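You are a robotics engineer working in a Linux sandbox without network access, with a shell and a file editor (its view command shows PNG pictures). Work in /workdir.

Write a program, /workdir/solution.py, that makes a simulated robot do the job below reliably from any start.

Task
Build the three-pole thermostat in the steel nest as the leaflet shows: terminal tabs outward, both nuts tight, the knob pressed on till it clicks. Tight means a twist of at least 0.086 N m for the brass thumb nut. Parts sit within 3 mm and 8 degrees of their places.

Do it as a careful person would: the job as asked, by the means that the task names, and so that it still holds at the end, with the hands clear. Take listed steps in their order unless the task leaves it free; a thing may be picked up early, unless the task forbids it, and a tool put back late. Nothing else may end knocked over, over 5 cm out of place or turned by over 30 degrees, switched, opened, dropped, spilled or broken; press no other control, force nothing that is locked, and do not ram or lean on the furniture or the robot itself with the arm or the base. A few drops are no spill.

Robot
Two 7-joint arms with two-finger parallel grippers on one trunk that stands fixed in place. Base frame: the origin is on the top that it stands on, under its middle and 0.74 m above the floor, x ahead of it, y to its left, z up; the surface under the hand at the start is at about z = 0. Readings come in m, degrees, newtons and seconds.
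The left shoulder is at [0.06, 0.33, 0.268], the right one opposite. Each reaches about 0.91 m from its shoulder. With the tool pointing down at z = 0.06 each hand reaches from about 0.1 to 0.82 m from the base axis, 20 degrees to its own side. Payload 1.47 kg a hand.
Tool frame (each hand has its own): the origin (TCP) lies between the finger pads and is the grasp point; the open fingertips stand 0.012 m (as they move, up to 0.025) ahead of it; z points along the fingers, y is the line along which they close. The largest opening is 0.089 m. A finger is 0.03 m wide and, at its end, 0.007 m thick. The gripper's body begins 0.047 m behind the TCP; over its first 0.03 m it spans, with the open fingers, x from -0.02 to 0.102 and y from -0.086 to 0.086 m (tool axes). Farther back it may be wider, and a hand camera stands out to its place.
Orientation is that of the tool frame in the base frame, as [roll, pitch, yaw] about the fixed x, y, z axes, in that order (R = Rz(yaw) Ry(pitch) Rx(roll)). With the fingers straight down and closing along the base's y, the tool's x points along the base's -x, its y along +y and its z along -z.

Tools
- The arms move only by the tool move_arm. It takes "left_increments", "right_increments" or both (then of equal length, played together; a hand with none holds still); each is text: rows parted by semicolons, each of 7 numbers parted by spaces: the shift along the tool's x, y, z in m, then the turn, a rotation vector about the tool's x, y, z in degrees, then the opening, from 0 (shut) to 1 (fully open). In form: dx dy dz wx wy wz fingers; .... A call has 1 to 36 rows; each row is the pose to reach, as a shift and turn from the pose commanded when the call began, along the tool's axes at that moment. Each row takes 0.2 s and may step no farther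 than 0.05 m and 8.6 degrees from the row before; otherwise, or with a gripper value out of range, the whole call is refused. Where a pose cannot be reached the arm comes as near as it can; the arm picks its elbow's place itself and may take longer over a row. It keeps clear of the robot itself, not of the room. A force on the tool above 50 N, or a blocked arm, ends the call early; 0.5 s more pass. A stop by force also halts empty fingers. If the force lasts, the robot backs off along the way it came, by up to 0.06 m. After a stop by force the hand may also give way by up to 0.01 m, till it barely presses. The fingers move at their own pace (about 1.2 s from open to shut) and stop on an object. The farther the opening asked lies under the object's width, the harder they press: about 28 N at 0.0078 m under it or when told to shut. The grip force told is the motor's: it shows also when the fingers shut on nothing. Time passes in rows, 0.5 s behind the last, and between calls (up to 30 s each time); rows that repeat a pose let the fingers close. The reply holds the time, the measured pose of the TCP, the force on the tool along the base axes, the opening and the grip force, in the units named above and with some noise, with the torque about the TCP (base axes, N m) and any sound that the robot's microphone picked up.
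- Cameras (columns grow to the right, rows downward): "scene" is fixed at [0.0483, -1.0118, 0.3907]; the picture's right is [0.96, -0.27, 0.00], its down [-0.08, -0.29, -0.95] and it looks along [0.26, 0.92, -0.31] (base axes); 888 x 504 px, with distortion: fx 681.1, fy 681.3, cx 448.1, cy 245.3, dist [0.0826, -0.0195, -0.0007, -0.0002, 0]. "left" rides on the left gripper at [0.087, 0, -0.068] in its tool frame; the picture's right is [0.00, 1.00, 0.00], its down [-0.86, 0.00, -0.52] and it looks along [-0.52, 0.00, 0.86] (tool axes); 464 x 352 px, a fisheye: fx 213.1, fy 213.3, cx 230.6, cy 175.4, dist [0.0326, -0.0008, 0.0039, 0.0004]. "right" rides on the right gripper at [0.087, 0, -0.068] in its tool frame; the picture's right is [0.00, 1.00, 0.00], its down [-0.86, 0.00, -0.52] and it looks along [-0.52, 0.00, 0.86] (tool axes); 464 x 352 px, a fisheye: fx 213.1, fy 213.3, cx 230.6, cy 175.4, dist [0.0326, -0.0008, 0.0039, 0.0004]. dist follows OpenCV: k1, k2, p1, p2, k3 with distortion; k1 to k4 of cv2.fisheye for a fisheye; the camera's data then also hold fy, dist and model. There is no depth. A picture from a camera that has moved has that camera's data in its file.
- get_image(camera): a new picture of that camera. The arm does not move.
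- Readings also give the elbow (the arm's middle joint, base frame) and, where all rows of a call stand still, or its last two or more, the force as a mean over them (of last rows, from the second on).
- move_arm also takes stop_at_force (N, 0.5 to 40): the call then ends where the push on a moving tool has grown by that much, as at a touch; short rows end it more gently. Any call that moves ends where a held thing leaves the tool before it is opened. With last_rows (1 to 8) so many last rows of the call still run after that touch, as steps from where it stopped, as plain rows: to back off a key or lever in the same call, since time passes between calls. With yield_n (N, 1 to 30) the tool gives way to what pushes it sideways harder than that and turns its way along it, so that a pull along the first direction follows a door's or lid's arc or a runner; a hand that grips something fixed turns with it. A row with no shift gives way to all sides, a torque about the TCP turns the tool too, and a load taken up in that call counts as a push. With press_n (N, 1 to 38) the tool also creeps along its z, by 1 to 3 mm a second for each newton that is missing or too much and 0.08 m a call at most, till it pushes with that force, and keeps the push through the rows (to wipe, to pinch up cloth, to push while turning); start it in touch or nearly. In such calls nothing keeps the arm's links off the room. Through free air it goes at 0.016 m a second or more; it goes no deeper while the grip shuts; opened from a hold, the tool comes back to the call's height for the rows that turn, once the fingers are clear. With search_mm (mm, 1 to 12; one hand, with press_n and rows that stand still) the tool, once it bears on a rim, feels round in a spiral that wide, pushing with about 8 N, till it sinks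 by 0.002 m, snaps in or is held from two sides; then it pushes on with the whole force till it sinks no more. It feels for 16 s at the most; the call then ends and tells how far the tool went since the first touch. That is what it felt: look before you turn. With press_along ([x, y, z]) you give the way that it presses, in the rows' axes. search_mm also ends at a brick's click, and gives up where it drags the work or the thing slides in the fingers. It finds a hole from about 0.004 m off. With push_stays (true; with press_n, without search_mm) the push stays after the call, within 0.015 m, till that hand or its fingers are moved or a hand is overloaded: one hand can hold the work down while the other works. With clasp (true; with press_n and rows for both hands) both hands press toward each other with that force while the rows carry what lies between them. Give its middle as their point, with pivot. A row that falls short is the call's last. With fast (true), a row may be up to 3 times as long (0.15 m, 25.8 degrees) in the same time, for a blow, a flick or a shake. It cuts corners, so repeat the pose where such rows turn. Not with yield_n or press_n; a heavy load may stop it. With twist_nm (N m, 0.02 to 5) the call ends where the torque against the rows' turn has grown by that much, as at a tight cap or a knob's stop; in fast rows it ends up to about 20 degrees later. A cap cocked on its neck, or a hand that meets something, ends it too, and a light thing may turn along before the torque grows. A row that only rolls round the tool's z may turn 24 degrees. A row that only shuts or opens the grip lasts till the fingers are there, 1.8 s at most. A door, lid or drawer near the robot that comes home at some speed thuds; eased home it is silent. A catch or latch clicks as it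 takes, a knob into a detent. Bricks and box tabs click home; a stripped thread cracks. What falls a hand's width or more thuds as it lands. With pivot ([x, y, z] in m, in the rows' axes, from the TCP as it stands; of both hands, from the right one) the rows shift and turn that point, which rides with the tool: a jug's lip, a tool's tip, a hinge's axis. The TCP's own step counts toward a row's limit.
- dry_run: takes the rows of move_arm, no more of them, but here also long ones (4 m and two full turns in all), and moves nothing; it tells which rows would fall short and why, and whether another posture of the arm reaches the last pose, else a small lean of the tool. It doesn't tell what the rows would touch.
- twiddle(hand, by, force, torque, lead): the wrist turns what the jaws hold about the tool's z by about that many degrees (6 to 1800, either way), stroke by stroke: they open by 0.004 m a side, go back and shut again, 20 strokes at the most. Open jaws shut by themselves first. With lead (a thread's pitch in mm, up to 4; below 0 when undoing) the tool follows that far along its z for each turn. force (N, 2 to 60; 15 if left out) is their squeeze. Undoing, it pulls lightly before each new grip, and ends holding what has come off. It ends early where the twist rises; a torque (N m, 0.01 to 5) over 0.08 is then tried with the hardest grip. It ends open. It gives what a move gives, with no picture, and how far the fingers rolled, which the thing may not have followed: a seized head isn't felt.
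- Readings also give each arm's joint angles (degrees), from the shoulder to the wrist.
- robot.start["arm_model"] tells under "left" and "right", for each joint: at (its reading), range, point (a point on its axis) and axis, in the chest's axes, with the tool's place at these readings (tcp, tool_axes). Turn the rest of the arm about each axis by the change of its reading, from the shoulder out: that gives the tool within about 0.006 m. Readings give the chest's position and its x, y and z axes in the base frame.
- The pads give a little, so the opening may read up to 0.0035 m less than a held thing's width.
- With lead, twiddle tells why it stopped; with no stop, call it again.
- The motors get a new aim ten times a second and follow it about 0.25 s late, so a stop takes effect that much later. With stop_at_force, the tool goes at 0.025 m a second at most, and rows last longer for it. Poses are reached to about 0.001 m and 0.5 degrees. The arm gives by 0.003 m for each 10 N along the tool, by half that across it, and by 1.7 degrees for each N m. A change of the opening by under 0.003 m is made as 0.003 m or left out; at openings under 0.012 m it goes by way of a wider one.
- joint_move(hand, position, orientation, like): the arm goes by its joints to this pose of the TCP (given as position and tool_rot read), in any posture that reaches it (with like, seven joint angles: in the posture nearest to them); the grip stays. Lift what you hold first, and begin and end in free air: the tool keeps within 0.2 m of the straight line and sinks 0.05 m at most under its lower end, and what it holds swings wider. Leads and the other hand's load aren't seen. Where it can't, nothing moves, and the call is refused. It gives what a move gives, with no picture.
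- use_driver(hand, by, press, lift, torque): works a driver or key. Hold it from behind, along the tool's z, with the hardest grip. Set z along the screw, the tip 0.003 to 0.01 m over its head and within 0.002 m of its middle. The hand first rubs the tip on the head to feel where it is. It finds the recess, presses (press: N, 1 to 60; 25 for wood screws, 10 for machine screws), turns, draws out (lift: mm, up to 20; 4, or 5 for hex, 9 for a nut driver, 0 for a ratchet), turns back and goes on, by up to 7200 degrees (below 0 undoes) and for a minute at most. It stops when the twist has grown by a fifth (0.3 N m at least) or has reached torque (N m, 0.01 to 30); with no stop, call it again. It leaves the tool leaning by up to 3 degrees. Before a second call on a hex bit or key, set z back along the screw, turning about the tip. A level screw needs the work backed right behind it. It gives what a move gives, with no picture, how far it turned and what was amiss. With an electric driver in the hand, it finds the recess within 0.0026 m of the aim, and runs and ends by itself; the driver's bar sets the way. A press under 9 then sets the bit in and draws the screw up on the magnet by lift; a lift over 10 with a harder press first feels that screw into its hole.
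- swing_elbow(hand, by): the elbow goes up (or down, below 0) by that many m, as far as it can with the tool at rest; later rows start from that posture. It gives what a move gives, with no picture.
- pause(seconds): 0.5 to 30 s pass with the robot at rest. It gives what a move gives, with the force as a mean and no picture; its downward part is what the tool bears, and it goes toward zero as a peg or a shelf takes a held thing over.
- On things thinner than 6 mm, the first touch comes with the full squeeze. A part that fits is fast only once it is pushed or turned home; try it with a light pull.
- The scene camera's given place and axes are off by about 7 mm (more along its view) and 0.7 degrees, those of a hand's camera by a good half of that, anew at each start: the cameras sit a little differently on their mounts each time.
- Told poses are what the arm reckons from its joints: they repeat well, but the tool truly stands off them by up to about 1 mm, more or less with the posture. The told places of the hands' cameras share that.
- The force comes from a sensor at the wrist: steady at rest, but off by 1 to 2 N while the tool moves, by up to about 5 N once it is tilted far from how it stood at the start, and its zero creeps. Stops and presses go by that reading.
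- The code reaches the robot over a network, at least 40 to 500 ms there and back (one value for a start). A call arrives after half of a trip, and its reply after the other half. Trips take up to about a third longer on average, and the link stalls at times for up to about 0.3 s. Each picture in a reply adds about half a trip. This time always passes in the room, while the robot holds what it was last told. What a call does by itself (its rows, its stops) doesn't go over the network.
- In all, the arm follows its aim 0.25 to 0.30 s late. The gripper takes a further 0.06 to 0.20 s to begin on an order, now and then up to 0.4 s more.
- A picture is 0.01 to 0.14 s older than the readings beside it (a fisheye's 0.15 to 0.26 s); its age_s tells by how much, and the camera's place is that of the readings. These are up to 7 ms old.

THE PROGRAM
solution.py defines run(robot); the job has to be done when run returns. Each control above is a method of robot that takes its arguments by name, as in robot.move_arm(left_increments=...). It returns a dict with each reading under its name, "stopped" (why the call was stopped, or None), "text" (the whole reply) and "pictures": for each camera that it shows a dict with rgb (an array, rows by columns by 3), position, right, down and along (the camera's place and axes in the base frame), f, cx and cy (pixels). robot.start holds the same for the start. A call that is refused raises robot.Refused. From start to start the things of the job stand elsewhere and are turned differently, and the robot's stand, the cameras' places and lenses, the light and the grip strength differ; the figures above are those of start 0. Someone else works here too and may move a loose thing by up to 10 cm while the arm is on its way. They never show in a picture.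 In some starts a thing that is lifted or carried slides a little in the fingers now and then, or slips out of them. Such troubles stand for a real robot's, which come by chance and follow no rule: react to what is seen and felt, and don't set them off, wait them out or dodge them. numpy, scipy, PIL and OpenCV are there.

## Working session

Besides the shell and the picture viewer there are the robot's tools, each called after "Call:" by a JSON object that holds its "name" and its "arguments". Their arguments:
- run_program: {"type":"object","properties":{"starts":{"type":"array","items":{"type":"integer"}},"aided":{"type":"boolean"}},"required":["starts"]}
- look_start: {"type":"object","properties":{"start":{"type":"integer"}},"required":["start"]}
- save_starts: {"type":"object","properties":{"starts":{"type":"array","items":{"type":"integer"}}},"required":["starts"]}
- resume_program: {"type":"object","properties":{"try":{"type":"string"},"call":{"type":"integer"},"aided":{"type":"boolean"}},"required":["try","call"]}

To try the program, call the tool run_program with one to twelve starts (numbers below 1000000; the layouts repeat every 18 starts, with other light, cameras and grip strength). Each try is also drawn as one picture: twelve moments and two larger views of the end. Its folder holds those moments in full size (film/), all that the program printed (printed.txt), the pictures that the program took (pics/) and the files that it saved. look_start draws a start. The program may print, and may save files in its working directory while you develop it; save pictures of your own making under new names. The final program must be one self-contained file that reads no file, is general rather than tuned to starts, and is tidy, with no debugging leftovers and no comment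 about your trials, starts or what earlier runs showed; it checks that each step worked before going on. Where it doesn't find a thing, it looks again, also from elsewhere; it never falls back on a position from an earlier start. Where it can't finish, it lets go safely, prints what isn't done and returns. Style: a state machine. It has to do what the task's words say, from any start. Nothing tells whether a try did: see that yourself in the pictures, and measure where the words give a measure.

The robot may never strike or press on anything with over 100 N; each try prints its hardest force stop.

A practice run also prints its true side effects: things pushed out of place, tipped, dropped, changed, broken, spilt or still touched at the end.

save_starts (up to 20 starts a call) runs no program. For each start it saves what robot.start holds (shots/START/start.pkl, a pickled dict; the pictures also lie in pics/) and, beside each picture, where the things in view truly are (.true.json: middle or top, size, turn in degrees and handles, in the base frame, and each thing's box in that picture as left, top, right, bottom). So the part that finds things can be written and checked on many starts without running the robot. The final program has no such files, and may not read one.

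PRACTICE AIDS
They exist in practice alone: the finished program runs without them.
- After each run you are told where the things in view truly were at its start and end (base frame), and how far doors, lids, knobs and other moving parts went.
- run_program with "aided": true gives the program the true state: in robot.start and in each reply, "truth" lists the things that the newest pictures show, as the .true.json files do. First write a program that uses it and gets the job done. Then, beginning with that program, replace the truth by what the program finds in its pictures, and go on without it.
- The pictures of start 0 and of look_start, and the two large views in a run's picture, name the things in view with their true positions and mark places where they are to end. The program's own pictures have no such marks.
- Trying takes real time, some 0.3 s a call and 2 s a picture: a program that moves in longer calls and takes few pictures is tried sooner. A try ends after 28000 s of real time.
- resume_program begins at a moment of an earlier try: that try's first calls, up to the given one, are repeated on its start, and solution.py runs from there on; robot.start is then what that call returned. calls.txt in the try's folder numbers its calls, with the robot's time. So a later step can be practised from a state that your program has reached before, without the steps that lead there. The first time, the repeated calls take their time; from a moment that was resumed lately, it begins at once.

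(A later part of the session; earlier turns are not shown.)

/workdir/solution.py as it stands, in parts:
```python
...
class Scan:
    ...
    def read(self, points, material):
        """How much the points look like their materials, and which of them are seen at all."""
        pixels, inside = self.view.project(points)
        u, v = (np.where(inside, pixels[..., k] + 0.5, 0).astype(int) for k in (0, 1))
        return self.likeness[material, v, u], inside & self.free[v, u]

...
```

```bash
cd /workdir/dev; cat vis.py
```

```text
from kin import *
import cv2
from collections import namedtuple

# Each material against the bench mat: log lightness, log red/green, log blue/green, then the spread of each.
TINTS = {
    "mat": (-0.05, 0.00, 0.00, 0.35, 0.05, 0.07), "blue": (0.05, -0.15, 0.88, 0.40, 0.15, 0.15),
    "yellow": (0.15, 0.48, -1.10, 0.30, 0.05, 0.35), "steel": (0.90, 0.21, 0.22, 0.30, 0.05, 0.07),
    "ceramic": (0.85, 0.28, 0.12, 0.25, 0.035, 0.04), "silver": (1.00, 0.26, 0.15, 0.30, 0.08, 0.11),
    "brass": (0.35, 0.41, -0.45, 0.45, 0.08, 0.28), "copper": (0.05, 0.68, -0.22, 0.45, 0.16, 0.20),
    "brown": (-0.25, 0.70, -0.25, 0.40, 0.12, 0.35), "black": (-0.80, 0.21, 0.18, 0.45, 0.08, 0.09),
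    "finger": (-0.80, 0.21, 0.18, 0.45, 0.08, 0.09), "hole": (-0.60, 0.28, 0.00, 0.60, 0.14, 0.30),
    "paper": (1.05, 0.26, 0.15, 0.30, 0.05, 0.07), "unknown": (0.0, 0.0, 0.0, 9.0, 9.0, 9.0),
}
MATERIALS = list(TINTS)
MAT, PAPER, UNKNOWN = map(MATERIALS.index, ("mat", "paper", "unknown"))
TINT_MEAN, TINT_SPREAD = np.hsplit(np.array(list(TINTS.values()), np.float32), 2)
TO_TINT = np.array([[1 / 3, 1 / 3, 1 / 3], [1, -1, 0], [0, -1, 1]], np.float32)
PALETTE = np.exp(TINT_MEAN @ np.linalg.inv(TO_TINT).T) * (66, 78, 57)

Solid = namedtuple("Solid", "shape pose half material fillet")


def box(material, x, y, z, fillet=0.0):
    """A box from its three (low, high) ranges."""
    ranges = np.array([x, y, z], float)
    return Solid("box", frame(ranges.mean(1)), abs(ranges[:, 1] - ranges[:, 0]) / 2, MATERIALS.index(material), fillet)


def rod(material, diameter, start, end, fillet=0.0):
    start, end = np.array(start, float), np.array(end, float)
    turn = Rotation.align_vectors([unit(end - start)], [Z])[0].as_matrix()
    half = np.array([diameter, diameter, np.linalg.norm(end - start)]) / 2
    return Solid("rod", frame((start + end) / 2, rotation=turn), half, MATERIALS.index(material), fillet)


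def disc(material, diameter, z, x=0.0, y=0.0, fillet=0.0):
    half = np.array([diameter, diameter, z[1] - z[0]]) / 2
    return Solid("rod", frame((x, y, (z[0] + z[1]) / 2)), half, MATERIALS.index(material), fillet)


def ring(material, diameter, wire, centre):
    half = np.array([diameter + wire, diameter + wire, wire]) / 2
    return Solid("ring", frame(centre), half, MATERIALS.index(material), wire / 2)


def span(width, middle=0.0):
    return middle - width / 2, middle + width / 2


def placed(solids, T):
    return [s._replace(pose=T @ s.pose) for s in solids]


def surface(solids, spacing):
    """Points all over the solids."""
    clouds = [np.zeros((0, 3))]
    for solid in solids:
        h = solid.half
        ticks = [np.linspace(-1, 1, 2 + int(2 * size / spacing)) for size in h]
        grid = np.stack(np.meshgrid(*ticks), -1).reshape(-1, 3)
        if solid.shape == "ring":
            grid = grid[abs(grid[:, :2]).max(1) == 1]
        grid = grid[abs(grid).max(1) == 1]
        if solid.shape != "box":
            grid[:, :2] /= np.maximum(np.hypot(grid[:, 0], grid[:, 1]), 1)[:, None]
        clouds.append(apply(solid.pose, grid * h))
    return np.concatenate(clouds)


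def lowest(solids):
    drops = [abs(s.pose[2, :3]) * s.half for s in solids]
    return min(s.pose[2, 3] - z - (x + y if s.shape == "box" else np.hypot(x, y)) for s, (x, y, z) in zip(solids, drops))


def gaps(solids, points, most):
    """How far each point lies from the nearest of the solids (below zero inside), up to a most."""
    result = np.full(len(points), float(most))
    for solid in solids:
        R, h = solid.pose[:3, :3], solid.half
        offsets = points - solid.pose[:3, 3]
        near = np.flatnonzero(np.all(abs(offsets) < abs(R) @ h + most, axis=1))
        q = abs(offsets[near] @ R)
        q = q - h if solid.shape == "box" else np.stack([np.hypot(q[:, 0], q[:, 1]) - h[0], q[:, 2] - h[2]], -1)
        result[near] = np.minimum(result[near], np.linalg.norm(np.maximum(q, 0), axis=1) + np.minimum(q.max(1), 0))
    return result


def normals_of(solid, points):
    """The outward normals at points of the solid's surface."""
    q = apply(inv(solid.pose), points) / solid.half
    if solid.shape == "box":
        local = np.sign(q) * (abs(q) > 0.9999)
    else:
        local = np.where(abs(q[:, 2:]) > 0.9999, q * Z, q * (1, 1, 0))
    return unit(local) @ solid.pose[:3, :3].T


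def distance_to(solid, eye, rays):
    """How far each ray from the eye goes to the solid; infinite where it misses."""
    R, h = solid.pose[:3, :3], solid.half
    o, d = (eye - solid.pose[:3, 3]) @ R, rays @ R + 1e-12
    if solid.shape == "ring":
        far = -o[2] / d[:, 2]
        radial = unit((o + far[:, None] * d) * (1, 1, 0))
        normal = unit(np.cross(np.cross(Z, radial), d))
        miss = abs(dot(radial * (h[0] - h[2]) - o, normal))
        return np.where((miss < h[2]) & (far > 0), far - h[2], np.inf)
    a, b = (-h - o) / d, (h - o) / d
    near, far = np.minimum(a, b), np.maximum(a, b)
    if solid.shape == "rod":
        flat = dot(d[:, :2], d[:, :2])
        middle = -(d[:, :2] @ o[:2]) / flat
        square = middle ** 2 - (o[:2] @ o[:2] - h[0] ** 2) / flat
        root = np.where(square > 0, np.sqrt(abs(square)), -np.inf)
        near[:, 0], far[:, 0] = middle - root, middle + root
    near, far = near.max(1), far.min(1)
    return np.where((near < far) & (near > 0), near, np.inf)


def cast(solids, eye, rays):
    """Distance, material and solid number of what each ray meets first (the bench top if nothing else)."""
    depth = np.where(rays[:, 2] < -1e-3, (-3.0 - eye[2]) / np.minimum(rays[:, 2], -1e-3), 1e5)
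    material = np.where(depth < 1500, MAT, UNKNOWN)
    number = np.full(len(rays), -1)
    for i, solid in enumerate(solids):
        to_middle = solid.pose[:3, 3] - eye
        chosen = np.flatnonzero((rays @ to_middle) ** 2 > to_middle @ to_middle - solid.half @ solid.half)
        if len(chosen):
            d = distance_to(solid, eye, rays[chosen])
            nearer = d < depth[chosen]
            chosen = chosen[nearer]
            depth[chosen], material[chosen], number[chosen] = d[nearer], solid.material, i
    return depth, material, number


def silhouette(solid, eye, spacing):
    """Points of the solid's outline as seen from the eye, and their outward normals."""
    R = solid.pose[:3, :3]
    o, h = (eye - solid.pose[:3, 3]) @ R, np.maximum(solid.half - solid.fillet, 0)

    def along(half):
        n = max(1, int(round(2 * half / spacing)))
        return ((np.arange(n) + 0.5) / n * 2 - 1)[:, None] * half

    pieces = []
    if solid.shape == "box":
        for k in range(3):
            i, j, e = (k + 1) % 3, (k + 2) % 3, np.eye(3)
            for si in (1, -1):
                for sj in (1, -1):
                    if (si * o[i] > h[i]) != (sj * o[j] > h[j]) and h[k] > 0.3:
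                        points = si * h[i] * e[i] + sj * h[j] * e[j] + along(h[k]) * e[k]
                        pieces.append((points, e[k], si * e[i] + sj * e[j]))
    else:
        angles = along(np.pi * h[0])[:, 0] / h[0]
        radial = np.stack([np.cos(angles), np.sin(angles), 0 * angles], -1)
        for side in (1, -1):
            if solid.shape == "ring":
                tangents = np.cross(Z, radial)
                pieces.append((radial * h[0], tangents, side * np.cross(tangents, radial * h[0] - o)))
                continue
            rim = radial[(side * o[2] > h[2]) != (radial @ o > h[0])]
            pieces.append((rim * h[0] + side * h[2] * Z, np.cross(Z, rim), rim + side * Z))
            if np.hypot(o[0], o[1]) > 1.2 * h[0] and h[2] > 0.3:
                angle = np.arctan2(o[1], o[0]) + side * np.arccos(h[0] / np.hypot(o[0], o[1]))
                out = np.array([np.cos(angle), np.sin(angle), 0])
                pieces.append((out * h[0] + along(h[2]) * Z, Z, out))
    points, normals = [np.zeros((0, 3))], [np.zeros((0, 3))]
    for p, tangent, outward in pieces:
        n = unit(np.cross(tangent, p - o))
        n *= np.sign(dot(n, outward))[:, None]
        points.append(p + solid.fillet * n)
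        normals.append(n)
    return apply(solid.pose, np.concatenate(points)), np.concatenate(normals) @ R.T


class View:
    """A picture of a hand's fisheye camera, with the camera's pose and the hand's own solids."""

    def __init__(self, picture, tool, mount, hand):
        self.rgb = np.asarray(picture["rgb"], np.float32)
        self.focal = np.array([picture["f"], picture["fy"]], float)
        self.centre = np.array([picture["cx"], picture["cy"]], float)
        self.dist = np.array(picture["dist"], float)
        self.tool, self.pose, self.hand = tool, tool @ mount, placed(hand, tool)

    @property
    def eye(self):
        return self.pose[:3, 3]

    def bent(self, angle):
        t, d = angle ** 2, self.dist
        return angle * (1 + t * (d[0] + t * (d[1] + t * (d[2] + t * d[3]))))

    def project(self, points):
        """Pixels of the points, and which of them lie in the picture."""
        q = (points - self.eye) @ self.pose[:3, :3]
        radius = np.hypot(q[..., 0], q[..., 1]) + 1e-9
        angle = np.arctan2(radius, q[..., 2])
        scale = self.bent(np.minimum(angle, 1.5)) / radius
        u, v = (q[..., k] * scale * self.focal[k] + self.centre[k] for k in (0, 1))
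        height, width = self.rgb.shape[:2]
        return np.stack([u, v], -1), (u > 1) & (u < width - 2) & (v > 1) & (v < height - 2) & (angle < 1.05)

    def rays(self, stride):
        """The direction of every so many pixels."""
        v, u = np.mgrid[:self.rgb.shape[0]:stride, :self.rgb.shape[1]:stride]
        plane = (np.stack([u, v], -1) + (stride - 1) / 2 - self.centre) / self.focal
        angles = np.linspace(0, 1.5, 60)
        angle = np.interp(np.linalg.norm(plane, axis=-1), self.bent(angles), angles)[..., None]
        return np.concatenate([unit(plane) * np.sin(angle), np.cos(angle)], -1) @ self.pose[:3, :3].T

    def sample(self, points):
        """Colours at a two-dimensional array of points."""
        return cv2.remap(self.rgb, self.project(points)[0].astype(np.float32), None, cv2.INTER_LINEAR)


Edges = namedtuple("Edges", "point normal pixel step solid")


def visible_edges(view, solids, others=(), spacing=2.0):
    """Outline points that the view shows between two unlike materials; an overhanging face only mirrors the mat."""
    eye, scene = view.eye, list(solids) + list(others) + view.hand
    pixel = np.linalg.norm(solids[0].pose[:3, 3] - eye) / view.focal[0]
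    pieces = [silhouette(s, eye, spacing * pixel) for s in solids]
    point, normal = (np.concatenate([p[k] for p in pieces]) for k in (0, 1))
    number = np.concatenate([np.full(len(p[0]), i) for i, p in enumerate(pieces)])
    own = np.array([s.material for s in solids])[number]
    slack = np.array([0.42 * s.fillet * (s.shape != "ring") for s in solids])[number]
    size = np.linalg.norm(point - eye, axis=1) / view.focal[0]
    offsets = np.stack([-1.5 * size, -0.4 * size, 0.4 * size + slack, 2.0 * size + slack])
    probes = point + offsets[..., None] * normal
    depth, material, _ = (a.reshape(4, -1) for a in cast(scene, eye, unit(probes - eye).reshape(-1, 3)))
    reach = size * view.focal[0]
    keep = (material[0] == own) & (material[1] == own) & (material[2] == material[3]) & (material[2] != own)
    keep &= (depth[2] > reach - 2.5 - 3 * size) & (depth[1] < reach + 6) & (material[2] != UNKNOWN) & (own != UNKNOWN)
    keep &= view.project(probes[3])[1] & view.project(probes[0])[1]
    inner = eye + np.minimum(depth[0], 2 * reach)[:, None] * unit(probes[0] - eye)
    keep &= np.concatenate([normals_of(s, inner[number == i])[:, 2] * (s.shape == "box") for i, s in enumerate(solids)]) > -0.3
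    step = PALETTE[material[2]] - PALETTE[own]
    keep &= np.linalg.norm(step, axis=1) > 20
    return Edges(point[keep], normal[keep], size[keep], step[keep], number[keep])


def measure(view, edges, reach):
    """For each edge point: how many pixels outward the picture has that edge, and how clearly."""
    if not len(edges.point):
        return np.zeros(0), np.zeros(0)
    offsets = np.arange(-reach - 3, reach + 3.1, 0.5)
    line = edges.point[:, None] + offsets[:, None] * (edges.normal * edges.pixel[:, None])[:, None]
    sideways = (np.cross(edges.normal, unit(edges.point - view.eye)) * edges.pixel[:, None])[:, None]
    profile = sum(view.sample(line + k * sideways) for k in (-1, 0, 1)) / 3
    x = np.arange(-4, 5) * 0.5
    kernel = x * np.exp(-x ** 2 / (2 * 0.7 ** 2))
    kernel = (kernel / (kernel @ x))[None].astype(np.float32)
    slope = cv2.filter2D(profile, -1, kernel)[:, 5:-5]
    sharp = np.linalg.norm(cv2.filter2D((profile / 255) ** 1.6, -1, kernel)[:, 5:-5], axis=-1)
    offsets, level = offsets[5:-5], profile[:, 5:-5].mean(-1)
    strength = np.linalg.norm(slope, axis=-1)
    agreement = dot(unit(stretch_hue(slope)), unit(stretch_hue(edges.step))[:, None])
    clarity = strength / (8 + 0.08 * level) * np.clip(0.6 + 0.8 * agreement, 0, 1)
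    score = np.sqrt(clarity) * np.exp(-0.5 * (offsets / (0.8 * reach)) ** 2)
    peak = (strength[:, 1:-1] >= strength[:, :-2]) & (strength[:, 1:-1] > strength[:, 2:])
    rows, best = np.arange(len(score)), 1 + np.argmax(score[:, 1:-1] * peak, axis=1)
    weight = np.clip(clarity[rows, best] - 0.2, 0, 1) * peak[rows, best - 1]
    near = np.clip(best[:, None] + np.arange(-1, 2), 1, len(offsets) - 2)
    best = near[rows, np.argmax(sharp[rows[:, None], near], axis=1)]
    left, middle, right = (sharp[rows, best + k] for k in (-1, 0, 1))
    shift = np.clip(0.5 * (left - right) / np.minimum(left - 2 * middle + right, -1e-9), -1, 1)
    return offsets[best] + 0.5 * shift, weight


def stretch_hue(colours):
    return 3 * colours - 2 * colours.mean(-1, keepdims=True)


Fit = namedtuple("Fit", "pose quality count")


def leverage(edges, about):
    """How many pixels each edge point moves for a twist (mm, degrees) in the frame 'about'."""
    normal, arm = edges.normal @ about[:3, :3], apply(inv(about), edges.point)
    return np.hstack([normal, np.radians(np.cross(arm, normal))]) / edges.pixel[:, None]


def robust_step(lever, offset, weight, slack, so_far, scale):
    """The step that best explains the offsets, held toward the start by the slack of each unknown."""
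    stiffness, step = 1 / np.square(slack), np.zeros(len(slack))
    for _ in range(8):
        w = weight / (1 + ((offset - lever @ step) / scale) ** 2) / 0.5
        step = np.linalg.solve(lever.T @ (lever * w[:, None]) + np.diag(stiffness),
                               lever.T @ (w * offset) - stiffness * so_far)
    return step


def fit(views, solids, pose, slack, others=(), about=None, reaches=(9, 6, 4, 3, 2, 2)):
    """Move a model, by a twist in the frame 'about', till its outline lies on the pictures' edges."""
    about = frame(pose[:3, 3]) if about is None else about
    local, twist = inv(about) @ pose, np.zeros(6)
    for reach in reaches:
        moved = about @ from_twist(twist)
        edges = [visible_edges(view, placed(solids, moved @ local), others) for view in views]
        offset, weight = np.hstack([measure(view, e, reach) for view, e in zip(views, edges)])
        lever = np.vstack([leverage(e, moved) for e in edges])
        step = robust_step(lever, offset, weight, slack, twist, 0.25 * reach)
        twist += step
    matched = (weight > 0.1) & (abs(offset - lever @ step) < 1.0)
    return Fit(about @ from_twist(twist) @ local, matched.sum() / max(len(matched), 1), matched.sum())
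```

```bash
cd /workdir/dev; cat find.py
```

```text
from parts import *
from dataclasses import dataclass
from functools import cached_property
from scipy import ndimage

FLOOR = -1
SURE, AWAY_FROM_HOME = 0.62, 0.85


class Probes:
    """Groups of points, each with the material that a picture should show there and a weight."""

    def __init__(self, groups):
        points, materials, weights = zip(*groups)
        self.groups, self.points = groups, np.concatenate(points)
        self.sizes = np.array([len(p) for p in points])
        self.starts = np.cumsum(self.sizes) - self.sizes
        self.material = np.repeat(materials, self.sizes)
        self.weights = np.array(weights) / sum(weights)

    def fewer(self, stride):
        return Probes([(points[::stride], material, weight) for points, material, weight in self.groups])

    def score(self, likeness, seen):
        """From 0 to 1, how well all groups are borne out; what is out of sight counts as doubtful."""
        share = np.add.reduceat(np.where(seen, likeness, 0.35), self.starts, axis=-1) / self.sizes
        return np.exp(np.log(0.06 + 0.94 * share) @ self.weights)


def square_grid(centre, size, cell):
    """A level grid that reaches so many cells to each side of the centre."""
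    ticks = np.arange(-size, size + 1) * cell
    return centre + np.stack([*np.meshgrid(ticks, ticks), np.zeros((len(ticks),) * 2)], -1)


def thinned(points, count):
    return points[np.random.default_rng(0).permutation(len(points))[:count]]


def probes_from_above(solids):
    """Probes on the faces that the solids turn upward, the largest first, and on the floor all round them."""
    radius = np.linalg.norm(surface(solids, 5)[:, :2], axis=1).max() + 10
    ticks, cell = np.linspace(-radius, radius, 120, retstep=True)
    grid = np.stack([*np.meshgrid(ticks, ticks), np.full((120, 120), 10.0)], -1)
    eye = np.array([0, 0, 4000.0])
    rays = unit(grid - eye).reshape(-1, 3)
    depth, _, number = cast(solids, eye, rays)
    points, number = (eye + depth[:, None] * rays).reshape(grid.shape), number.reshape(120, 120)
    faces = []
    for i, solid in enumerate(solids):
        inset = ndimage.distance_transform_edt(number == i) * cell
        area = np.sum(number == i) * cell ** 2
        if solid.material != UNKNOWN and area > 35:
            face = points[inset > min(2.0, 0.45 * inset.max())]
            faces.append((thinned(face, int(np.clip(0.8 * area ** 0.5, 4, 30))), solid.material, area ** 0.4))
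    away, (rows, columns) = ndimage.distance_transform_edt(number < 0, return_indices=True)
    points[..., 2] = points[rows, columns, 2]
    halo = points[(away * cell > 4.5) & (away * cell < 8.5)]
    sectors = np.array_split(halo[np.argsort(np.arctan2(halo[:, 1], halo[:, 0]))], 6)
    weight = sum(face[2] for face in faces) / 7
    return Probes(sorted(faces, key=lambda face: -face[2]) + [(thinned(s, 8), FLOOR, weight) for s in sectors])


class Kind:
    """One sort of thing. It looks the same when turned by 'period' degrees (0: by any angle). 'whole' is its
    model with a colour also for the sides, which show well only when it has fallen over."""

    def __init__(self, name, solids, period, count=1, home="mat", rests=((180, 0),)):
        self.name, self.solids, self.period, self.count = name, solids, period, count
        self.rests = [rot(X, tilt) @ rot(Z, turn) for tilt, turn in ((0, 0), *rests)]
        self.whole = [s._replace(material=solids[0].material) if s.material == UNKNOWN else s for s in solids]
        self.home = MATERIALS.index(home)
        self.cloud = surface(solids, 4.0)
        self.radius = np.linalg.norm(self.cloud[:, :2], axis=1).max()
        self.height, self.small = self.cloud[:, 2].max(), self.radius < 30
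        self.middle = Z * np.average([s.pose[2, 3] for s in solids], weights=[np.prod(s.half) for s in solids])
        self.reach = np.linalg.norm(self.cloud - self.middle, axis=1).max()

    def resting(self, place, rotation):
        """The pose with this rotation in which it touches the floor, with its middle over the place."""
        offset = rotation @ self.middle * (1, 1, 0) + Z * np.min(self.cloud @ rotation[2])
        return frame(place - offset, rotation=rotation)

    def settled(self, rotations):
        """The tilt at which the thing comes to rest when it is let go in each of the rotations."""
        levers, ups = self.cloud - self.middle, np.array(rotations)[:, 2, :3]
        for _ in range(80):
            foot = levers[np.argmin(ups @ levers.T, axis=1)]
            ups = unit(ups + 0.04 * unit(foot - dot(foot, ups)[:, None] * ups))
        return np.degrees(np.arccos(ups[:, 2]))

    @cached_property
    def probes(self):
        return probes_from_above(self.solids)


@dataclass(eq=False)
class Thing:
    """A thing at its place; 'score' tells how surely it was seen there and 'pixel' how finely.
    A fallen thing does not stand upright on the mat or in a tray."""
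    kind: Kind
    pose: np.ndarray
    score: float = 1.0
    pixel: float = 9.0
    fallen: bool = False

    @property
    def place(self):
        return self.pose[:3, 3]

    @property
    def middle(self):
        return apply(self.pose, self.kind.middle)

    @property
    def solids(self):
        return placed(self.kind.solids, self.pose)

    @property
    def cloud(self):
        return apply(self.pose, self.kind.cloud)


def solids_of(things):
    return [solid for thing in things for solid in thing.solids]


def floor_under(places, trays):
    """The height and material of what bears a thing at each place."""
    height, material = np.zeros(places.shape[:-1]), np.full(places.shape[:-1], MAT)
    for tray in trays:
        bottom = tray.kind.solids[0]
        inside = np.all(abs(apply(inv(tray.pose), places)[..., :2]) < bottom.half[:2], axis=-1)
        height[inside], material[inside] = TRAY_FLOOR, bottom.material
    return height, material


class Scan:
    """A view told apart into materials, less the pixels that known solids cover."""

    def __init__(self, view, known):
        self.view, self.rays = view, view.rays(2)
        self.free = np.ones(view.rgb.shape[:2], bool)
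        self.cover(view.hand + known)
        colours = view.rgb[::2, ::2][(self.rays[..., 2] < -0.6) & self.free[::2, ::2]]
        green = colours[colours[:, 1] > 1.08 * colours[:, [0, 2]].max(1)]
        mat = np.median(green, axis=0) if len(green) > 200 else PALETTE[MAT] - 6
        tint = np.log((cv2.GaussianBlur(view.rgb, (0, 0), 0.6) + 6) / (mat + 6)).astype(np.float32) @ TO_TINT.T
        misfit = np.stack([np.sum(((tint - m) / s) ** 2, -1) for m, s in zip(TINT_MEAN, TINT_SPREAD)])
        misfit[UNKNOWN] = 14
        likeness = np.exp(-0.25 * (misfit - misfit.min(0)))
        self.likeness = np.array([(layer + cv2.dilate(layer, np.ones((3, 3)))) / 2 for layer in likeness])

    def cover(self, solids):
        hit = cast(solids, self.view.eye, self.rays.reshape(-1, 3))[2].reshape(self.rays.shape[:2]) >= 0
        self.free &= cv2.resize(hit.astype(np.uint8), self.free.shape[::-1], interpolation=cv2.INTER_NEAREST) == 0

    def read(self, points, material):
        """How much the points look like their materials, and which of them are seen at all."""
        pixels, inside = self.view.project(points)
        u, v = (np.where(inside, pixels[..., k] + 0.5, 0).astype(int) for k in (0, 1))
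        return self.likeness[material, v, u], inside & self.free[v, u]

    def shows(self, points, reach):
        """Which of the points lie in plain view, steeply below the camera and within the reach."""
        offsets = points - self.view.eye
        distance = np.linalg.norm(offsets, axis=-1)
        return self.read(points, MAT)[1] & (distance < reach) & (offsets[..., 2] < -0.55 * distance)

    def scores(self, probes, places, yaw, floors):
        """How well the probes are borne out at each of the places."""
        points, halo = places[:, None] + probes.points @ rot(Z, yaw).T, probes.material == FLOOR
        likeness, seen = self.read(points, np.where(halo, floors[:, None], probes.material))
        points[..., 2] = places[:, 2:]
        low, low_seen = self.read(points[:, halo], floors[:, None])
        likeness[:, halo] = np.maximum(likeness[:, halo] * seen[:, halo], low * low_seen)
        seen[:, halo] &= low_seen
        return probes.score(likeness, seen)

    def colour(self, thing, trays):
        """How well the colours bear out a thing; one away from where its kind is kept counts less."""
        floors = floor_under(thing.place[None], trays)[1]
        score = self.scores(thing.kind.probes, thing.place[None], yaw_of(thing.pose), floors)[0]
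        return score * (1 if floors[0] == thing.kind.home else AWAY_FROM_HOME)

    def candidates(self, kind, trays, reach):
        """Poses where the colours suit the kind, the likeliest first."""
        (face, material, _), eye = kind.probes.groups[0], self.view.eye
        step = np.clip(kind.radius / 10, 1.8, 6)
        grid = square_grid(eye, int(min(reach, 1.5 * eye[2]) / step), step)
        grid[..., 2], floors = floor_under(grid, trays)
        likeness, seen = self.read(grid + Z * face[0, 2], material)
        size = 2 * int(np.linalg.norm(face[:, :2], axis=1).min() / step) + 1
        chosen = cv2.dilate((seen & (likeness > 0.5)).astype(np.uint8), np.ones((size, size))) > 0
        chosen[chosen] = self.shows(grid[chosen] + Z * face[0, 2], reach)
        places, floors = grid[chosen], floors[chosen]
        yaws = np.arange(0, max(kind.period, 1), 15 if kind.small else 10, dtype=float)
        for probes, stride, most in ((kind.probes.fewer(3), 2, 120 * kind.count), (kind.probes, 1, None)):
            if not len(places):
                return []
            scores = np.array([self.scores(probes, places, yaw, floors) for yaw in yaws[::stride]])
            order = np.argsort(-scores.max(0))[:most]
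            places, floors, scores = places[order], floors[order], scores[:, order]
        best, found = scores.max(0) * np.where(floors == kind.home, 1, AWAY_FROM_HOME), []
        while best.max() > 0.45 and len(found) < kind.count + 3:
            i = np.argmax(best)
            found.append(frame(places[i], yaws[np.argmax(scores[:, i])]))
            best[np.linalg.norm(places - places[i], axis=1) < 0.8 * kind.radius + 6] = 0
        return found

    def bare(self, points, supports):
        """How much the points look like the mat or the support behind them, and which of them are seen at all."""
        behind = cast(solids_of(supports), self.view.eye, unit(points - self.view.eye).reshape(-1, 3))[1]
        return self.read(points, behind.reshape(points.shape[:-1]))

    def patches(self, kind, supports, reach):
        """Places that show something of the kind's size and material, however it may lie."""
        eye, bulk = self.view.eye, kind.solids[0]
        grid = square_grid(eye * (1, 1, 0) + 8 * Z, int(min(reach / 1.5, eye[2])), 1.5)
        shown = self.shows(grid, reach) & (self.bare(grid, supports)[0] < 0.4)
        labels, count = ndimage.label(ndimage.binary_opening(shown, np.ones((4, 4))))
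        blobs = [grid[labels == i] for i in range(1, count + 1)]
        face = np.prod(np.sort(2 * bulk.half)[1:]) / 1.5 ** 2
        rays = unit(np.reshape([blob.mean(0) - eye for blob in blobs if 0.3 < len(blob) / face < 5
                                and self.read(blob, bulk.material)[0].mean() > 0.35], (-1, 3)))
        return eye + rays * (cast(solids_of(supports), eye, rays)[0] + 8 / rays[:, 2])[:, None] - 6 * Z

    def overlaps(self, kind, poses, centre, cell, play, supports):
        """How much of the picture each pose explains, for each shift of up to 'play' cells along y and x."""
        eye, size = self.view.eye, int(1.5 * kind.reach / cell)
        grid, rays, result = square_grid(centre, size + play, cell), unit(square_grid(centre, size, cell) - eye), []
        floor, seen = self.bare(grid, supports)
        gains = {s.material: (self.read(grid, s.material)[0] - floor) * seen for s in kind.whole}
        for pose in poses:
            solids = placed(kind.whole, pose)
            depth, material, number = (a.reshape(rays.shape[:2]) for a in cast(solids, eye, rays.reshape(-1, 3)))
            upward = np.zeros(number.shape, bool)
            for i, solid in enumerate(solids):
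                upward[number == i] = normals_of(solid, eye + (depth[..., None] * rays)[number == i])[:, 2] > 0.5
            layers = [(gain, upward & (material == key)) for key, gain in gains.items()]
            layers.append(((0.6 - 0.9 * floor) * seen, (number >= 0) & ~upward))
            result.append(sum(cv2.matchTemplate(gain.astype(np.float32), mask.astype(np.float32), cv2.TM_CCORR)
                              for gain, mask in layers))
        return np.array(result) * cell ** 2

    def examine(self, kind, pose, trays):
        """The thing of this kind that best fits the picture near the pose, scored by its colours and outline."""
        pixel = np.linalg.norm(pose[:3, 3] - self.view.eye) / self.view.focal[0]
        wide = np.clip(kind.radius / 8 / pixel, 3, 10)
        if kind.small:
            pose = matched([self], kind, [pose @ frame(yaw=yaw) for yaw in range(0, kind.period or 1, 10)], 8, trays)[0]
        found = fit([self.view], kind.solids, pose, (3, 3, 0.01, 0.01, 0.01, 6 if kind.period else 0.01),
                    solids_of(trays), reaches=(round(wide), round(0.6 * wide + 1), 3, 2))
        thing = Thing(kind, found.pose, pixel=pixel)
        thing.score = self.colour(thing, trays) ** 0.65 * found.quality ** 0.35
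        thing.info = round(self.colour(thing, trays), 2), round(found.quality, 2), int(found.count)  #dev
        return thing

    def things(self, kinds, trays, reach, guesses=()):
        """The things of these kinds that the view shows; the surest claims its pixels first."""
        found, accepted = [self.examine(thing.kind, thing.pose, trays) for thing in guesses], []
        for kind in kinds:
            found += [self.examine(kind, pose, trays) for pose in self.candidates(kind, trays, reach)]
        self.rejected = found  #dev
        colours = [self.colour(thing, trays) for thing in found]
        for thing, colour in sorted(zip(found, colours), key=lambda pair: -pair[0].score * pair[0].kind.radius ** 0.08):
            if thing.score > SURE and self.colour(thing, trays) > 0.8 * colour:
                accepted.append(thing)
                self.cover(thing.solids[1:] if thing.kind.name.endswith("tray") else thing.solids)
        return accepted


def matched(scans, kind, poses, reach, supports, rises=(0,)):
    """The poses, each shifted as suits it best; the one that explains most of the pictures comes first."""
    centre, view = apply(poses[0], kind.middle), scans[0].view
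    cell = max(0.6 * np.linalg.norm(centre - view.eye) / view.focal[0], kind.radius / 30)
    play, totals = int(reach / cell) + 1, 0
    for scan in scans:
        overlaps, ray = scan.overlaps(kind, poses, centre, cell, play, supports), centre - scan.view.eye
        steps = np.round(np.outer(rises, ray[1::-1]) / ray[2] / cell).astype(int)
        totals = totals + np.stack([np.roll(overlaps, step, axis=(1, 2)) for step in steps], 1)
    options = []
    for pose, total in zip(poses, totals):
        level, row, column = np.unravel_index(np.argmax(total), total.shape)
        options.append((total.max(), frame(((column - play) * cell, (row - play) * cell, rises[level])) @ pose))
    return [pose for _, pose in sorted(options, key=lambda option: -option[0])]


def find_anyhow(scans, kinds, spot, supports, others):
    """The thing near the spot that best fits all the scans, in whatever way it lies."""
    views, options = [scan.view for scan in scans], []

    def best_after(kind, seeds):
        for seed in seeds:
            about = frame(apply(seed, kind.middle))
            found = fit(views, kind.whole, seed, (2, 2, 2, 8, 8, 8), others, about, (5, 4, 3, 3, 2, 2))
            area = sum(scan.overlaps(kind, [found.pose], about[:3, 3], kind.reach / 30, 0, supports).item() for scan in scans)
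            options.append((Thing(kind, found.pose, found.quality), max(area, 1), found.count + 1))
        things, areas, counts = zip(*options)
        merits = [thing.score / 2 - 0.06 * (tilt_of(thing.pose) > 120) for thing in things]
        return things[np.argmax(np.divide(areas, max(areas)) + np.divide(counts, 2 * max(counts)) + merits)]

    for kind in kinds:
        for rest in kind.rests:
            yaws = range(0, 360 if abs(rest[2, 2]) < 0.99 else kind.period or 1, 15)
            poses = [kind.resting(spot, rot(Z, yaw) @ rest) for yaw in yaws]
            seeds = matched(scans, kind, poses, 12 + kind.radius / 2, supports, (-8, -4, 0, 4, 9))
            best = best_after(kind, seeds[:2 if kind.small else 6])
    turns = [rot(X, flip) @ rot(Z, turn) for flip in (0, 180) for turn in range(0, best.kind.period or 1, 90)]
    middle = best.kind.middle
    return best_after(best.kind, [best.pose @ frame(middle - turn @ middle, rotation=turn) for turn in turns])
```

```bash
cd /workdir/runs; for d in 044*; do echo "$d near: $(grep -c ' near ' $d/log.txt) jmoff $(grep -c 'jm off' $d/log.txt) refused $(grep -c 'swing refused' $d/log.txt) jm $(grep -c joint_move $d/calls.txt) calls $(wc -l < $d/calls.txt) elbow $(grep -c 'elbow now' $d/log.txt)"; done; grep -h ' near ' 044*/log.txt | cut -c1-120; grep -h " elbow [0-9]" 044*/log.txt | awk '{print $4}' | sort -n | tail -8; cat /tmp/stat.py | head -30
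```

```text
044_start230 near: 0 jmoff 0 refused 0 jm 10 calls 565 elbow 9
044_start231 near: 0 jmoff 0 refused 0 jm 3 calls 473 elbow 3
044_start232 near: 0 jmoff 0 refused 0 jm 3 calls 465 elbow 1
044_start233 near: 0 jmoff 0 refused 0 jm 2 calls 521 elbow 2
044_start234 near: 0 jmoff 0 refused 0 jm 4 calls 474 elbow 2
044_start235 near: 0 jmoff 1 refused 0 jm 10 calls 564 elbow 4
044_start236 near: 0 jmoff 1 refused 0 jm 11 calls 568 elbow 4
044_start237 near: 1 jmoff 1 refused 0 jm 25 calls 592 elbow 1
044_start239 near: 0 jmoff 1 refused 0 jm 18 calls 507 elbow 3
044_start255 near: 2 jmoff 0 refused 0 jm 20 calls 714 elbow 2
044_start257 near: 0 jmoff 1 refused 0 jm 17 calls 534 elbow 3
044_start273 near: 0 jmoff 1 refused 0 jm 14 calls 523 elbow 1
 486 1192.6       near 6 joint_move right [ 51. -34.  27. 163.  12.  85. -10.]
  19   46.6       near 8 move_arm right [ 27. -42. -19. 139. -13.  83.  14.]
 655 2013.7       near -20 move_arm right [ 36. -45. -25. 138. -18.  84.  20.]
24.74
25.20
25.73
26.99
27.67
27.81
28.47
32.29
import re,glob,collections,sys,numpy as np
rows=collections.defaultdict(list); lifts=[]; F=[]
for f in sorted(glob.glob('/workdir/runs/%s_start*/log.txt'%sys.argv[1])):
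    cur=None; notes=[]; cnt=collections.Counter()
    for l in open(f):
        m=re.search(r'== (\w+) (.*)',l)
        if m:
            state,step=m.group(1),m.group(2).strip(); cnt[state]+=1
            if state=='insert': cur=[]; rows[re.sub(r' \d','',step) if not step.startswith('terminal') else ('term_mid' if step[-1] in '56' else 'term')].append(cur)
        m=re.search(r'touch \[.*?\] lift (\S+): (\S+) (\S+) (\S+) off .* F \[(.*)\]',l)
        if m: cur.append(float(m.group(3))); lifts.append(float(m.group(1))); F.append([float(x) for x in m.group(5).split()])
        if 'TROUBLE' in l: notes.append('%s %s@%s: %s'%(step,state,l.split()[0],l.split('TROUBLE')[1].strip()[:60]))
        if 'NOT SEATED' in l: notes.append(step+' NOT SEATED')
        m=re.search(r'rolled (\d+)',l)
        if m and '~' not in l and not 2050<int(m.group(1))<2450: notes.append('rolled '+m.group(1))
        m=re.search(r'true load off \[(.*?)\]',l)
        if m and state=='align' and abs(float(m.group(1).split()[2]))>1.6: notes.append('slide %s %s'%(step[:4],m.group(1).split()[2]))
    print(f.split('/')[3][4:],{k:cnt[k] for k in('search','approach','align','set_down','inspect') if cnt[k]},notes)
for k,v in rows.items():
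    n=collections.Counter(len(r) for r in v); last=[r[-1] for r in v if r]
    print('%-12s'%k,dict(sorted(n.items())),'last',np.percentile(last,[0,50,100]).round(1),'first',np.percentile([r[0] for r in v if r],[0,50,100]).round(1), [r for r in v if len(r)>4][:4])
print('lift',np.percentile([x for x in lifts if x>1.2],[0,5,50,95,100]).round(1),'Fz',np.percentile(np.array(F)[:,2],[0,5,50,95,100]).round(1))
```

```bash
cd /workdir/runs; sed -n 1,30p 044_start255/log.txt | cut -c1-170; cat ../dev/fake.py
```

```text
   0    0.0 == orient switch body
   0    0.0 leaflet 1.74 [-72.  245.    0.   -0.   -0.   -2.5]
   0    0.0 == calibrate switch body
   0    0.0 route left [406. 223. 293.] [240. 544. 300.] [-50. -40.   0. 139.   0.  80.   0.]
   2    9.0       q [ -9. -36. -15. 135.  -8.  79. -47.]
   3   12.7       q [-34. -41. -11. 139.  -8.  81.   8.]
   3   12.7 route right [ 437. -154.  252.] [405. -25. 250.] [ 39.  -3.   3. 116.   0.  66. -49.]
   5   17.4       q [ 58.  -3. -16. 116.  -1.  66. -48.]
   6   17.4       picture 001_calibrate wall 11 cpu 2
   6   17.4 route right [405. -26. 250.] [398. -23.  63.] [ 43.  13.  -0. 131.   0.  36. -48.]
  11   27.7       picture 002_calibrate wall 26 cpu 5
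  13   30.2       picture 003_calibrate wall 27 cpu 5
  15   32.7       picture 004_calibrate wall 29 cpu 5
  15   32.7 cal right [ 1.83 -1.75 -7.6   0.09  0.09  0.14] 0.98 470
  15   32.7 nest [-2.28 -4.28  0.01 -0.    0.    0.01] 1.00
  15   32.7 == calibrate switch body
  15   32.7 route right [398. -23.  76.] [ 340. -330.  300.] [ -0. -40.   0. 139.   0.  80.   0.]
  19   46.6       near 8 move_arm right [ 27. -42. -19. 139. -13.  83.  14.]
  19   46.6 route left [240. 544. 300.] [400. -39. 250.] [ 41.   5.   7. 107.  -1.  68. -42.]
  25   59.1       picture 005_calibrate wall 67 cpu 11
  25   59.1 route left [400. -39. 250.] [400. -39.  63.] [ 46.  20.   1. 121.  -1.  39. -42.]
  30   66.7       picture 006_calibrate wall 73 cpu 11
  32   69.2       picture 007_calibrate wall 74 cpu 11
  34   71.8       picture 008_calibrate wall 76 cpu 11
  34   71.8 cal left [  4.63   0.65 -10.4    0.17   0.58   0.29] 1.00 461
  34   71.8 nest [ 0.06  1.66 -0.   -0.   -0.   -0.31] 1.00
  34   71.8 == choose switch body
  34   71.8 blue(599,40,170|0.98) yell(561,-150,30|0.93) term(599,58,169|0.98) brac(246,-0,5|0.99) yoke(324,164,112|0.96) brid(522,-172,26|0.95) brid(560,-150,29|0.95) ca
  34   71.8 == search switch body
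  34   71.8 search [324.94 -35.96   8.  ] 250 True
import sys; sys.path.insert(0,'/workdir/dev')
from tools import *
import job as J, bench as B
from job import *
class Fake:
    class Refused(Exception): pass
    def __init__(s,n):
        s.start=pickle.load(open(f'/workdir/shots/{n}/start.pkl','rb')); s.r=dict(s.start); s.r['text']=''; s.r['stopped']=None
        s.ch={h:Chain(s.start['arm_model'][h],np.array(s.start['chest position'])*1000) for h in('left','right')}; s.t=0
    def T(s,h): return frame(np.array(s.r[h+'_position'])*1000,rotation=Rotation.from_euler('xyz',s.r[h+'_tool_rot'],degrees=True).as_matrix())
    def set(s,h,T,q=None):
        s.r=dict(s.r); s.r[h+'_position']=T[:3,3]/1000; s.r[h+'_tool_rot']=Rotation.from_matrix(T[:3,:3]).as_euler('xyz',degrees=True)
        if q is not None: s.r[h+'_joint angles']=q
    def move_arm(s,**k):
        h='left' if 'left_increments' in k else 'right'; rows=np.array([r.split() for r in k[h+'_increments'].split(';')],float); T0=s.T(h); last=np.zeros(6)
        q=np.array(s.r[h+'_joint angles']); P=frame()
        for r in rows:
            D=from_twist(r[:6]*(1000,1000,1000,1,1,1)); d,a=apart(P,D); P=D
            if d>50 or a>8.6: raise s.Refused('step %.1f %.1f'%(d,a))
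            if d+a>1e-3:
                Q=s.ch[h].postures(T0@D,np.arange(-170,171.,2))
                if len(Q): q=Q[np.argmin(np.linalg.norm(Q-q,axis=1)+0.3*posture_cost(Q))]
                else: print('   unreachable row',h,(T0@D)[:3,3].round())
        s.set(h,T0@D,q); s.t+=0.2*len(rows)+0.7; s.r['time']=s.t
        s.r[h+'_gripper_width']=max(rows[-1,6]*0.0889,s.width/1000 if rows[-1,6]==0 else 0); return s.r
    def swing_elbow(s,hand,by): return s.r
    def joint_move(s,hand,position,orientation,like):
        s.set(hand,s.ch[hand].forward(np.array(like)),np.array(like)); s.swings+=1; return s.r
class Test(Job):
    def orient(s):
        s.bench.lay_out(*FURN[s.n]); s.bench.loose=[Thing(KINDS[k],P) for k,P in layout(s.n)]; s.bench.seen_from[:]=100
        s.bench.take_in=lambda arm,view,e=None: e
        for a in s.arms: a.look=lambda: None
        return s.calibrate
    def calibrate(s):
        for a in sorted(s.arms,key=lambda arm: np.linalg.norm(arm.pose[:3, 3] - s.bench.nest.place)):
            s.bring(a,s.bench.over_nest(a,250),88.9); s.bring(a,s.bench.over_nest(a,50),88.9)
        s.uncalibrated=[]; return s.choose
    def search(s): s.notes.append('NOPLAN '+s.step.name); s.todo[0]=s.step; s.seat=s.bench.fitted(s.step.base)[0].pose@s.step.seat; s.bench.loose=[t for t in s.bench.loose if t is not next((t for t in s.bench.loose if t.kind is s.step.kind),None)]; return s.check
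    def grasp(s):
        s.link.robot.width=s.plan.grip.width; p=s.plan
        s.notes.append('%s%s%d%s'%(s.step.name[:2],p.arm.name[0].upper(),p.cost,'' if p.turn is not None else '*shift(%d,%d)'%tuple(p.goal[:2,3])))
        return super().grasp()
    def locate_load(s,*a,**k): pass
    def align(s): s.seat=s.plan.goal; s.arm.go(s.seat@s.plan.hold); s.arm.grip(s.plan.grip.width+s.step.release); s.arm.load=None; s.arm.go(raised(s.arm.aim,20)); return s.check
    def check(s):
        s.bench.assembly.append(Thing(s.step.kind,s.seat)); s.todo.pop(0); s.tries.clear(); return s.choose
FURN=pickle.load(open('/workdir/dev/furn.pkl','rb'))
if __name__=='__main__':
    verbose='-v' in sys.argv; DEV['save']=False
    for n in [int(a) for a in sys.argv[1:] if a!='-v']:
        t=time.time(); r=Fake(n); r.swings=0; r.width=0; j=Test(r); j.n=n; j.notes=[]; DEV['job']=j; DEV['file']=sys.stdout if verbose else None
        j.run(j.orient); print(n,'t%.0f cpu%.0f sw%d'%(r.t,time.time()-t,r.swings),*j.notes,flush=True)
```

```bash
cd /workdir/dev; cp ../solution.py /tmp/sol_dev044.py; python - <<'E'
import re
for m in 'kin vis parts find kinds arm space steps bench job'.split():
    for i,l in enumerate(open(m+'.py').read().split('\n'),1):
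        if len(l)>120 and not l.endswith('#dev'): print(m,i,len(l))
E
cat /tmp/sub.py
```

```text
kin 124 121
vis 73 121
vis 240 127
parts 101 124
find 297 126
kinds 6 124
arm 200 122
space 95 129
space 140 121
space 169 128
steps 36 123
steps 81 125
steps 90 125
bench 60 126
bench 167 127
bench 211 125
bench 223 132
bench 253 122
bench 259 127
bench 270 127
bench 346 136
bench 358 135
bench 383 125
bench 413 122
bench 434 123
bench 437 138
job 163 129
job 195 124
def sub(path, pairs):
    s=open(path).read()
    for a,b in pairs:
        assert s.count(a)==1, (path, s.count(a), a[:70])
        s=s.replace(a,b)
    open(path,'w').write(s)
def between(path, start, end, new):
    s=open(path).read(); a=s.index(start); b=s.index(end,a) if end else len(s)
    open(path,'w').write(s[:a]+new+s[b:])
```

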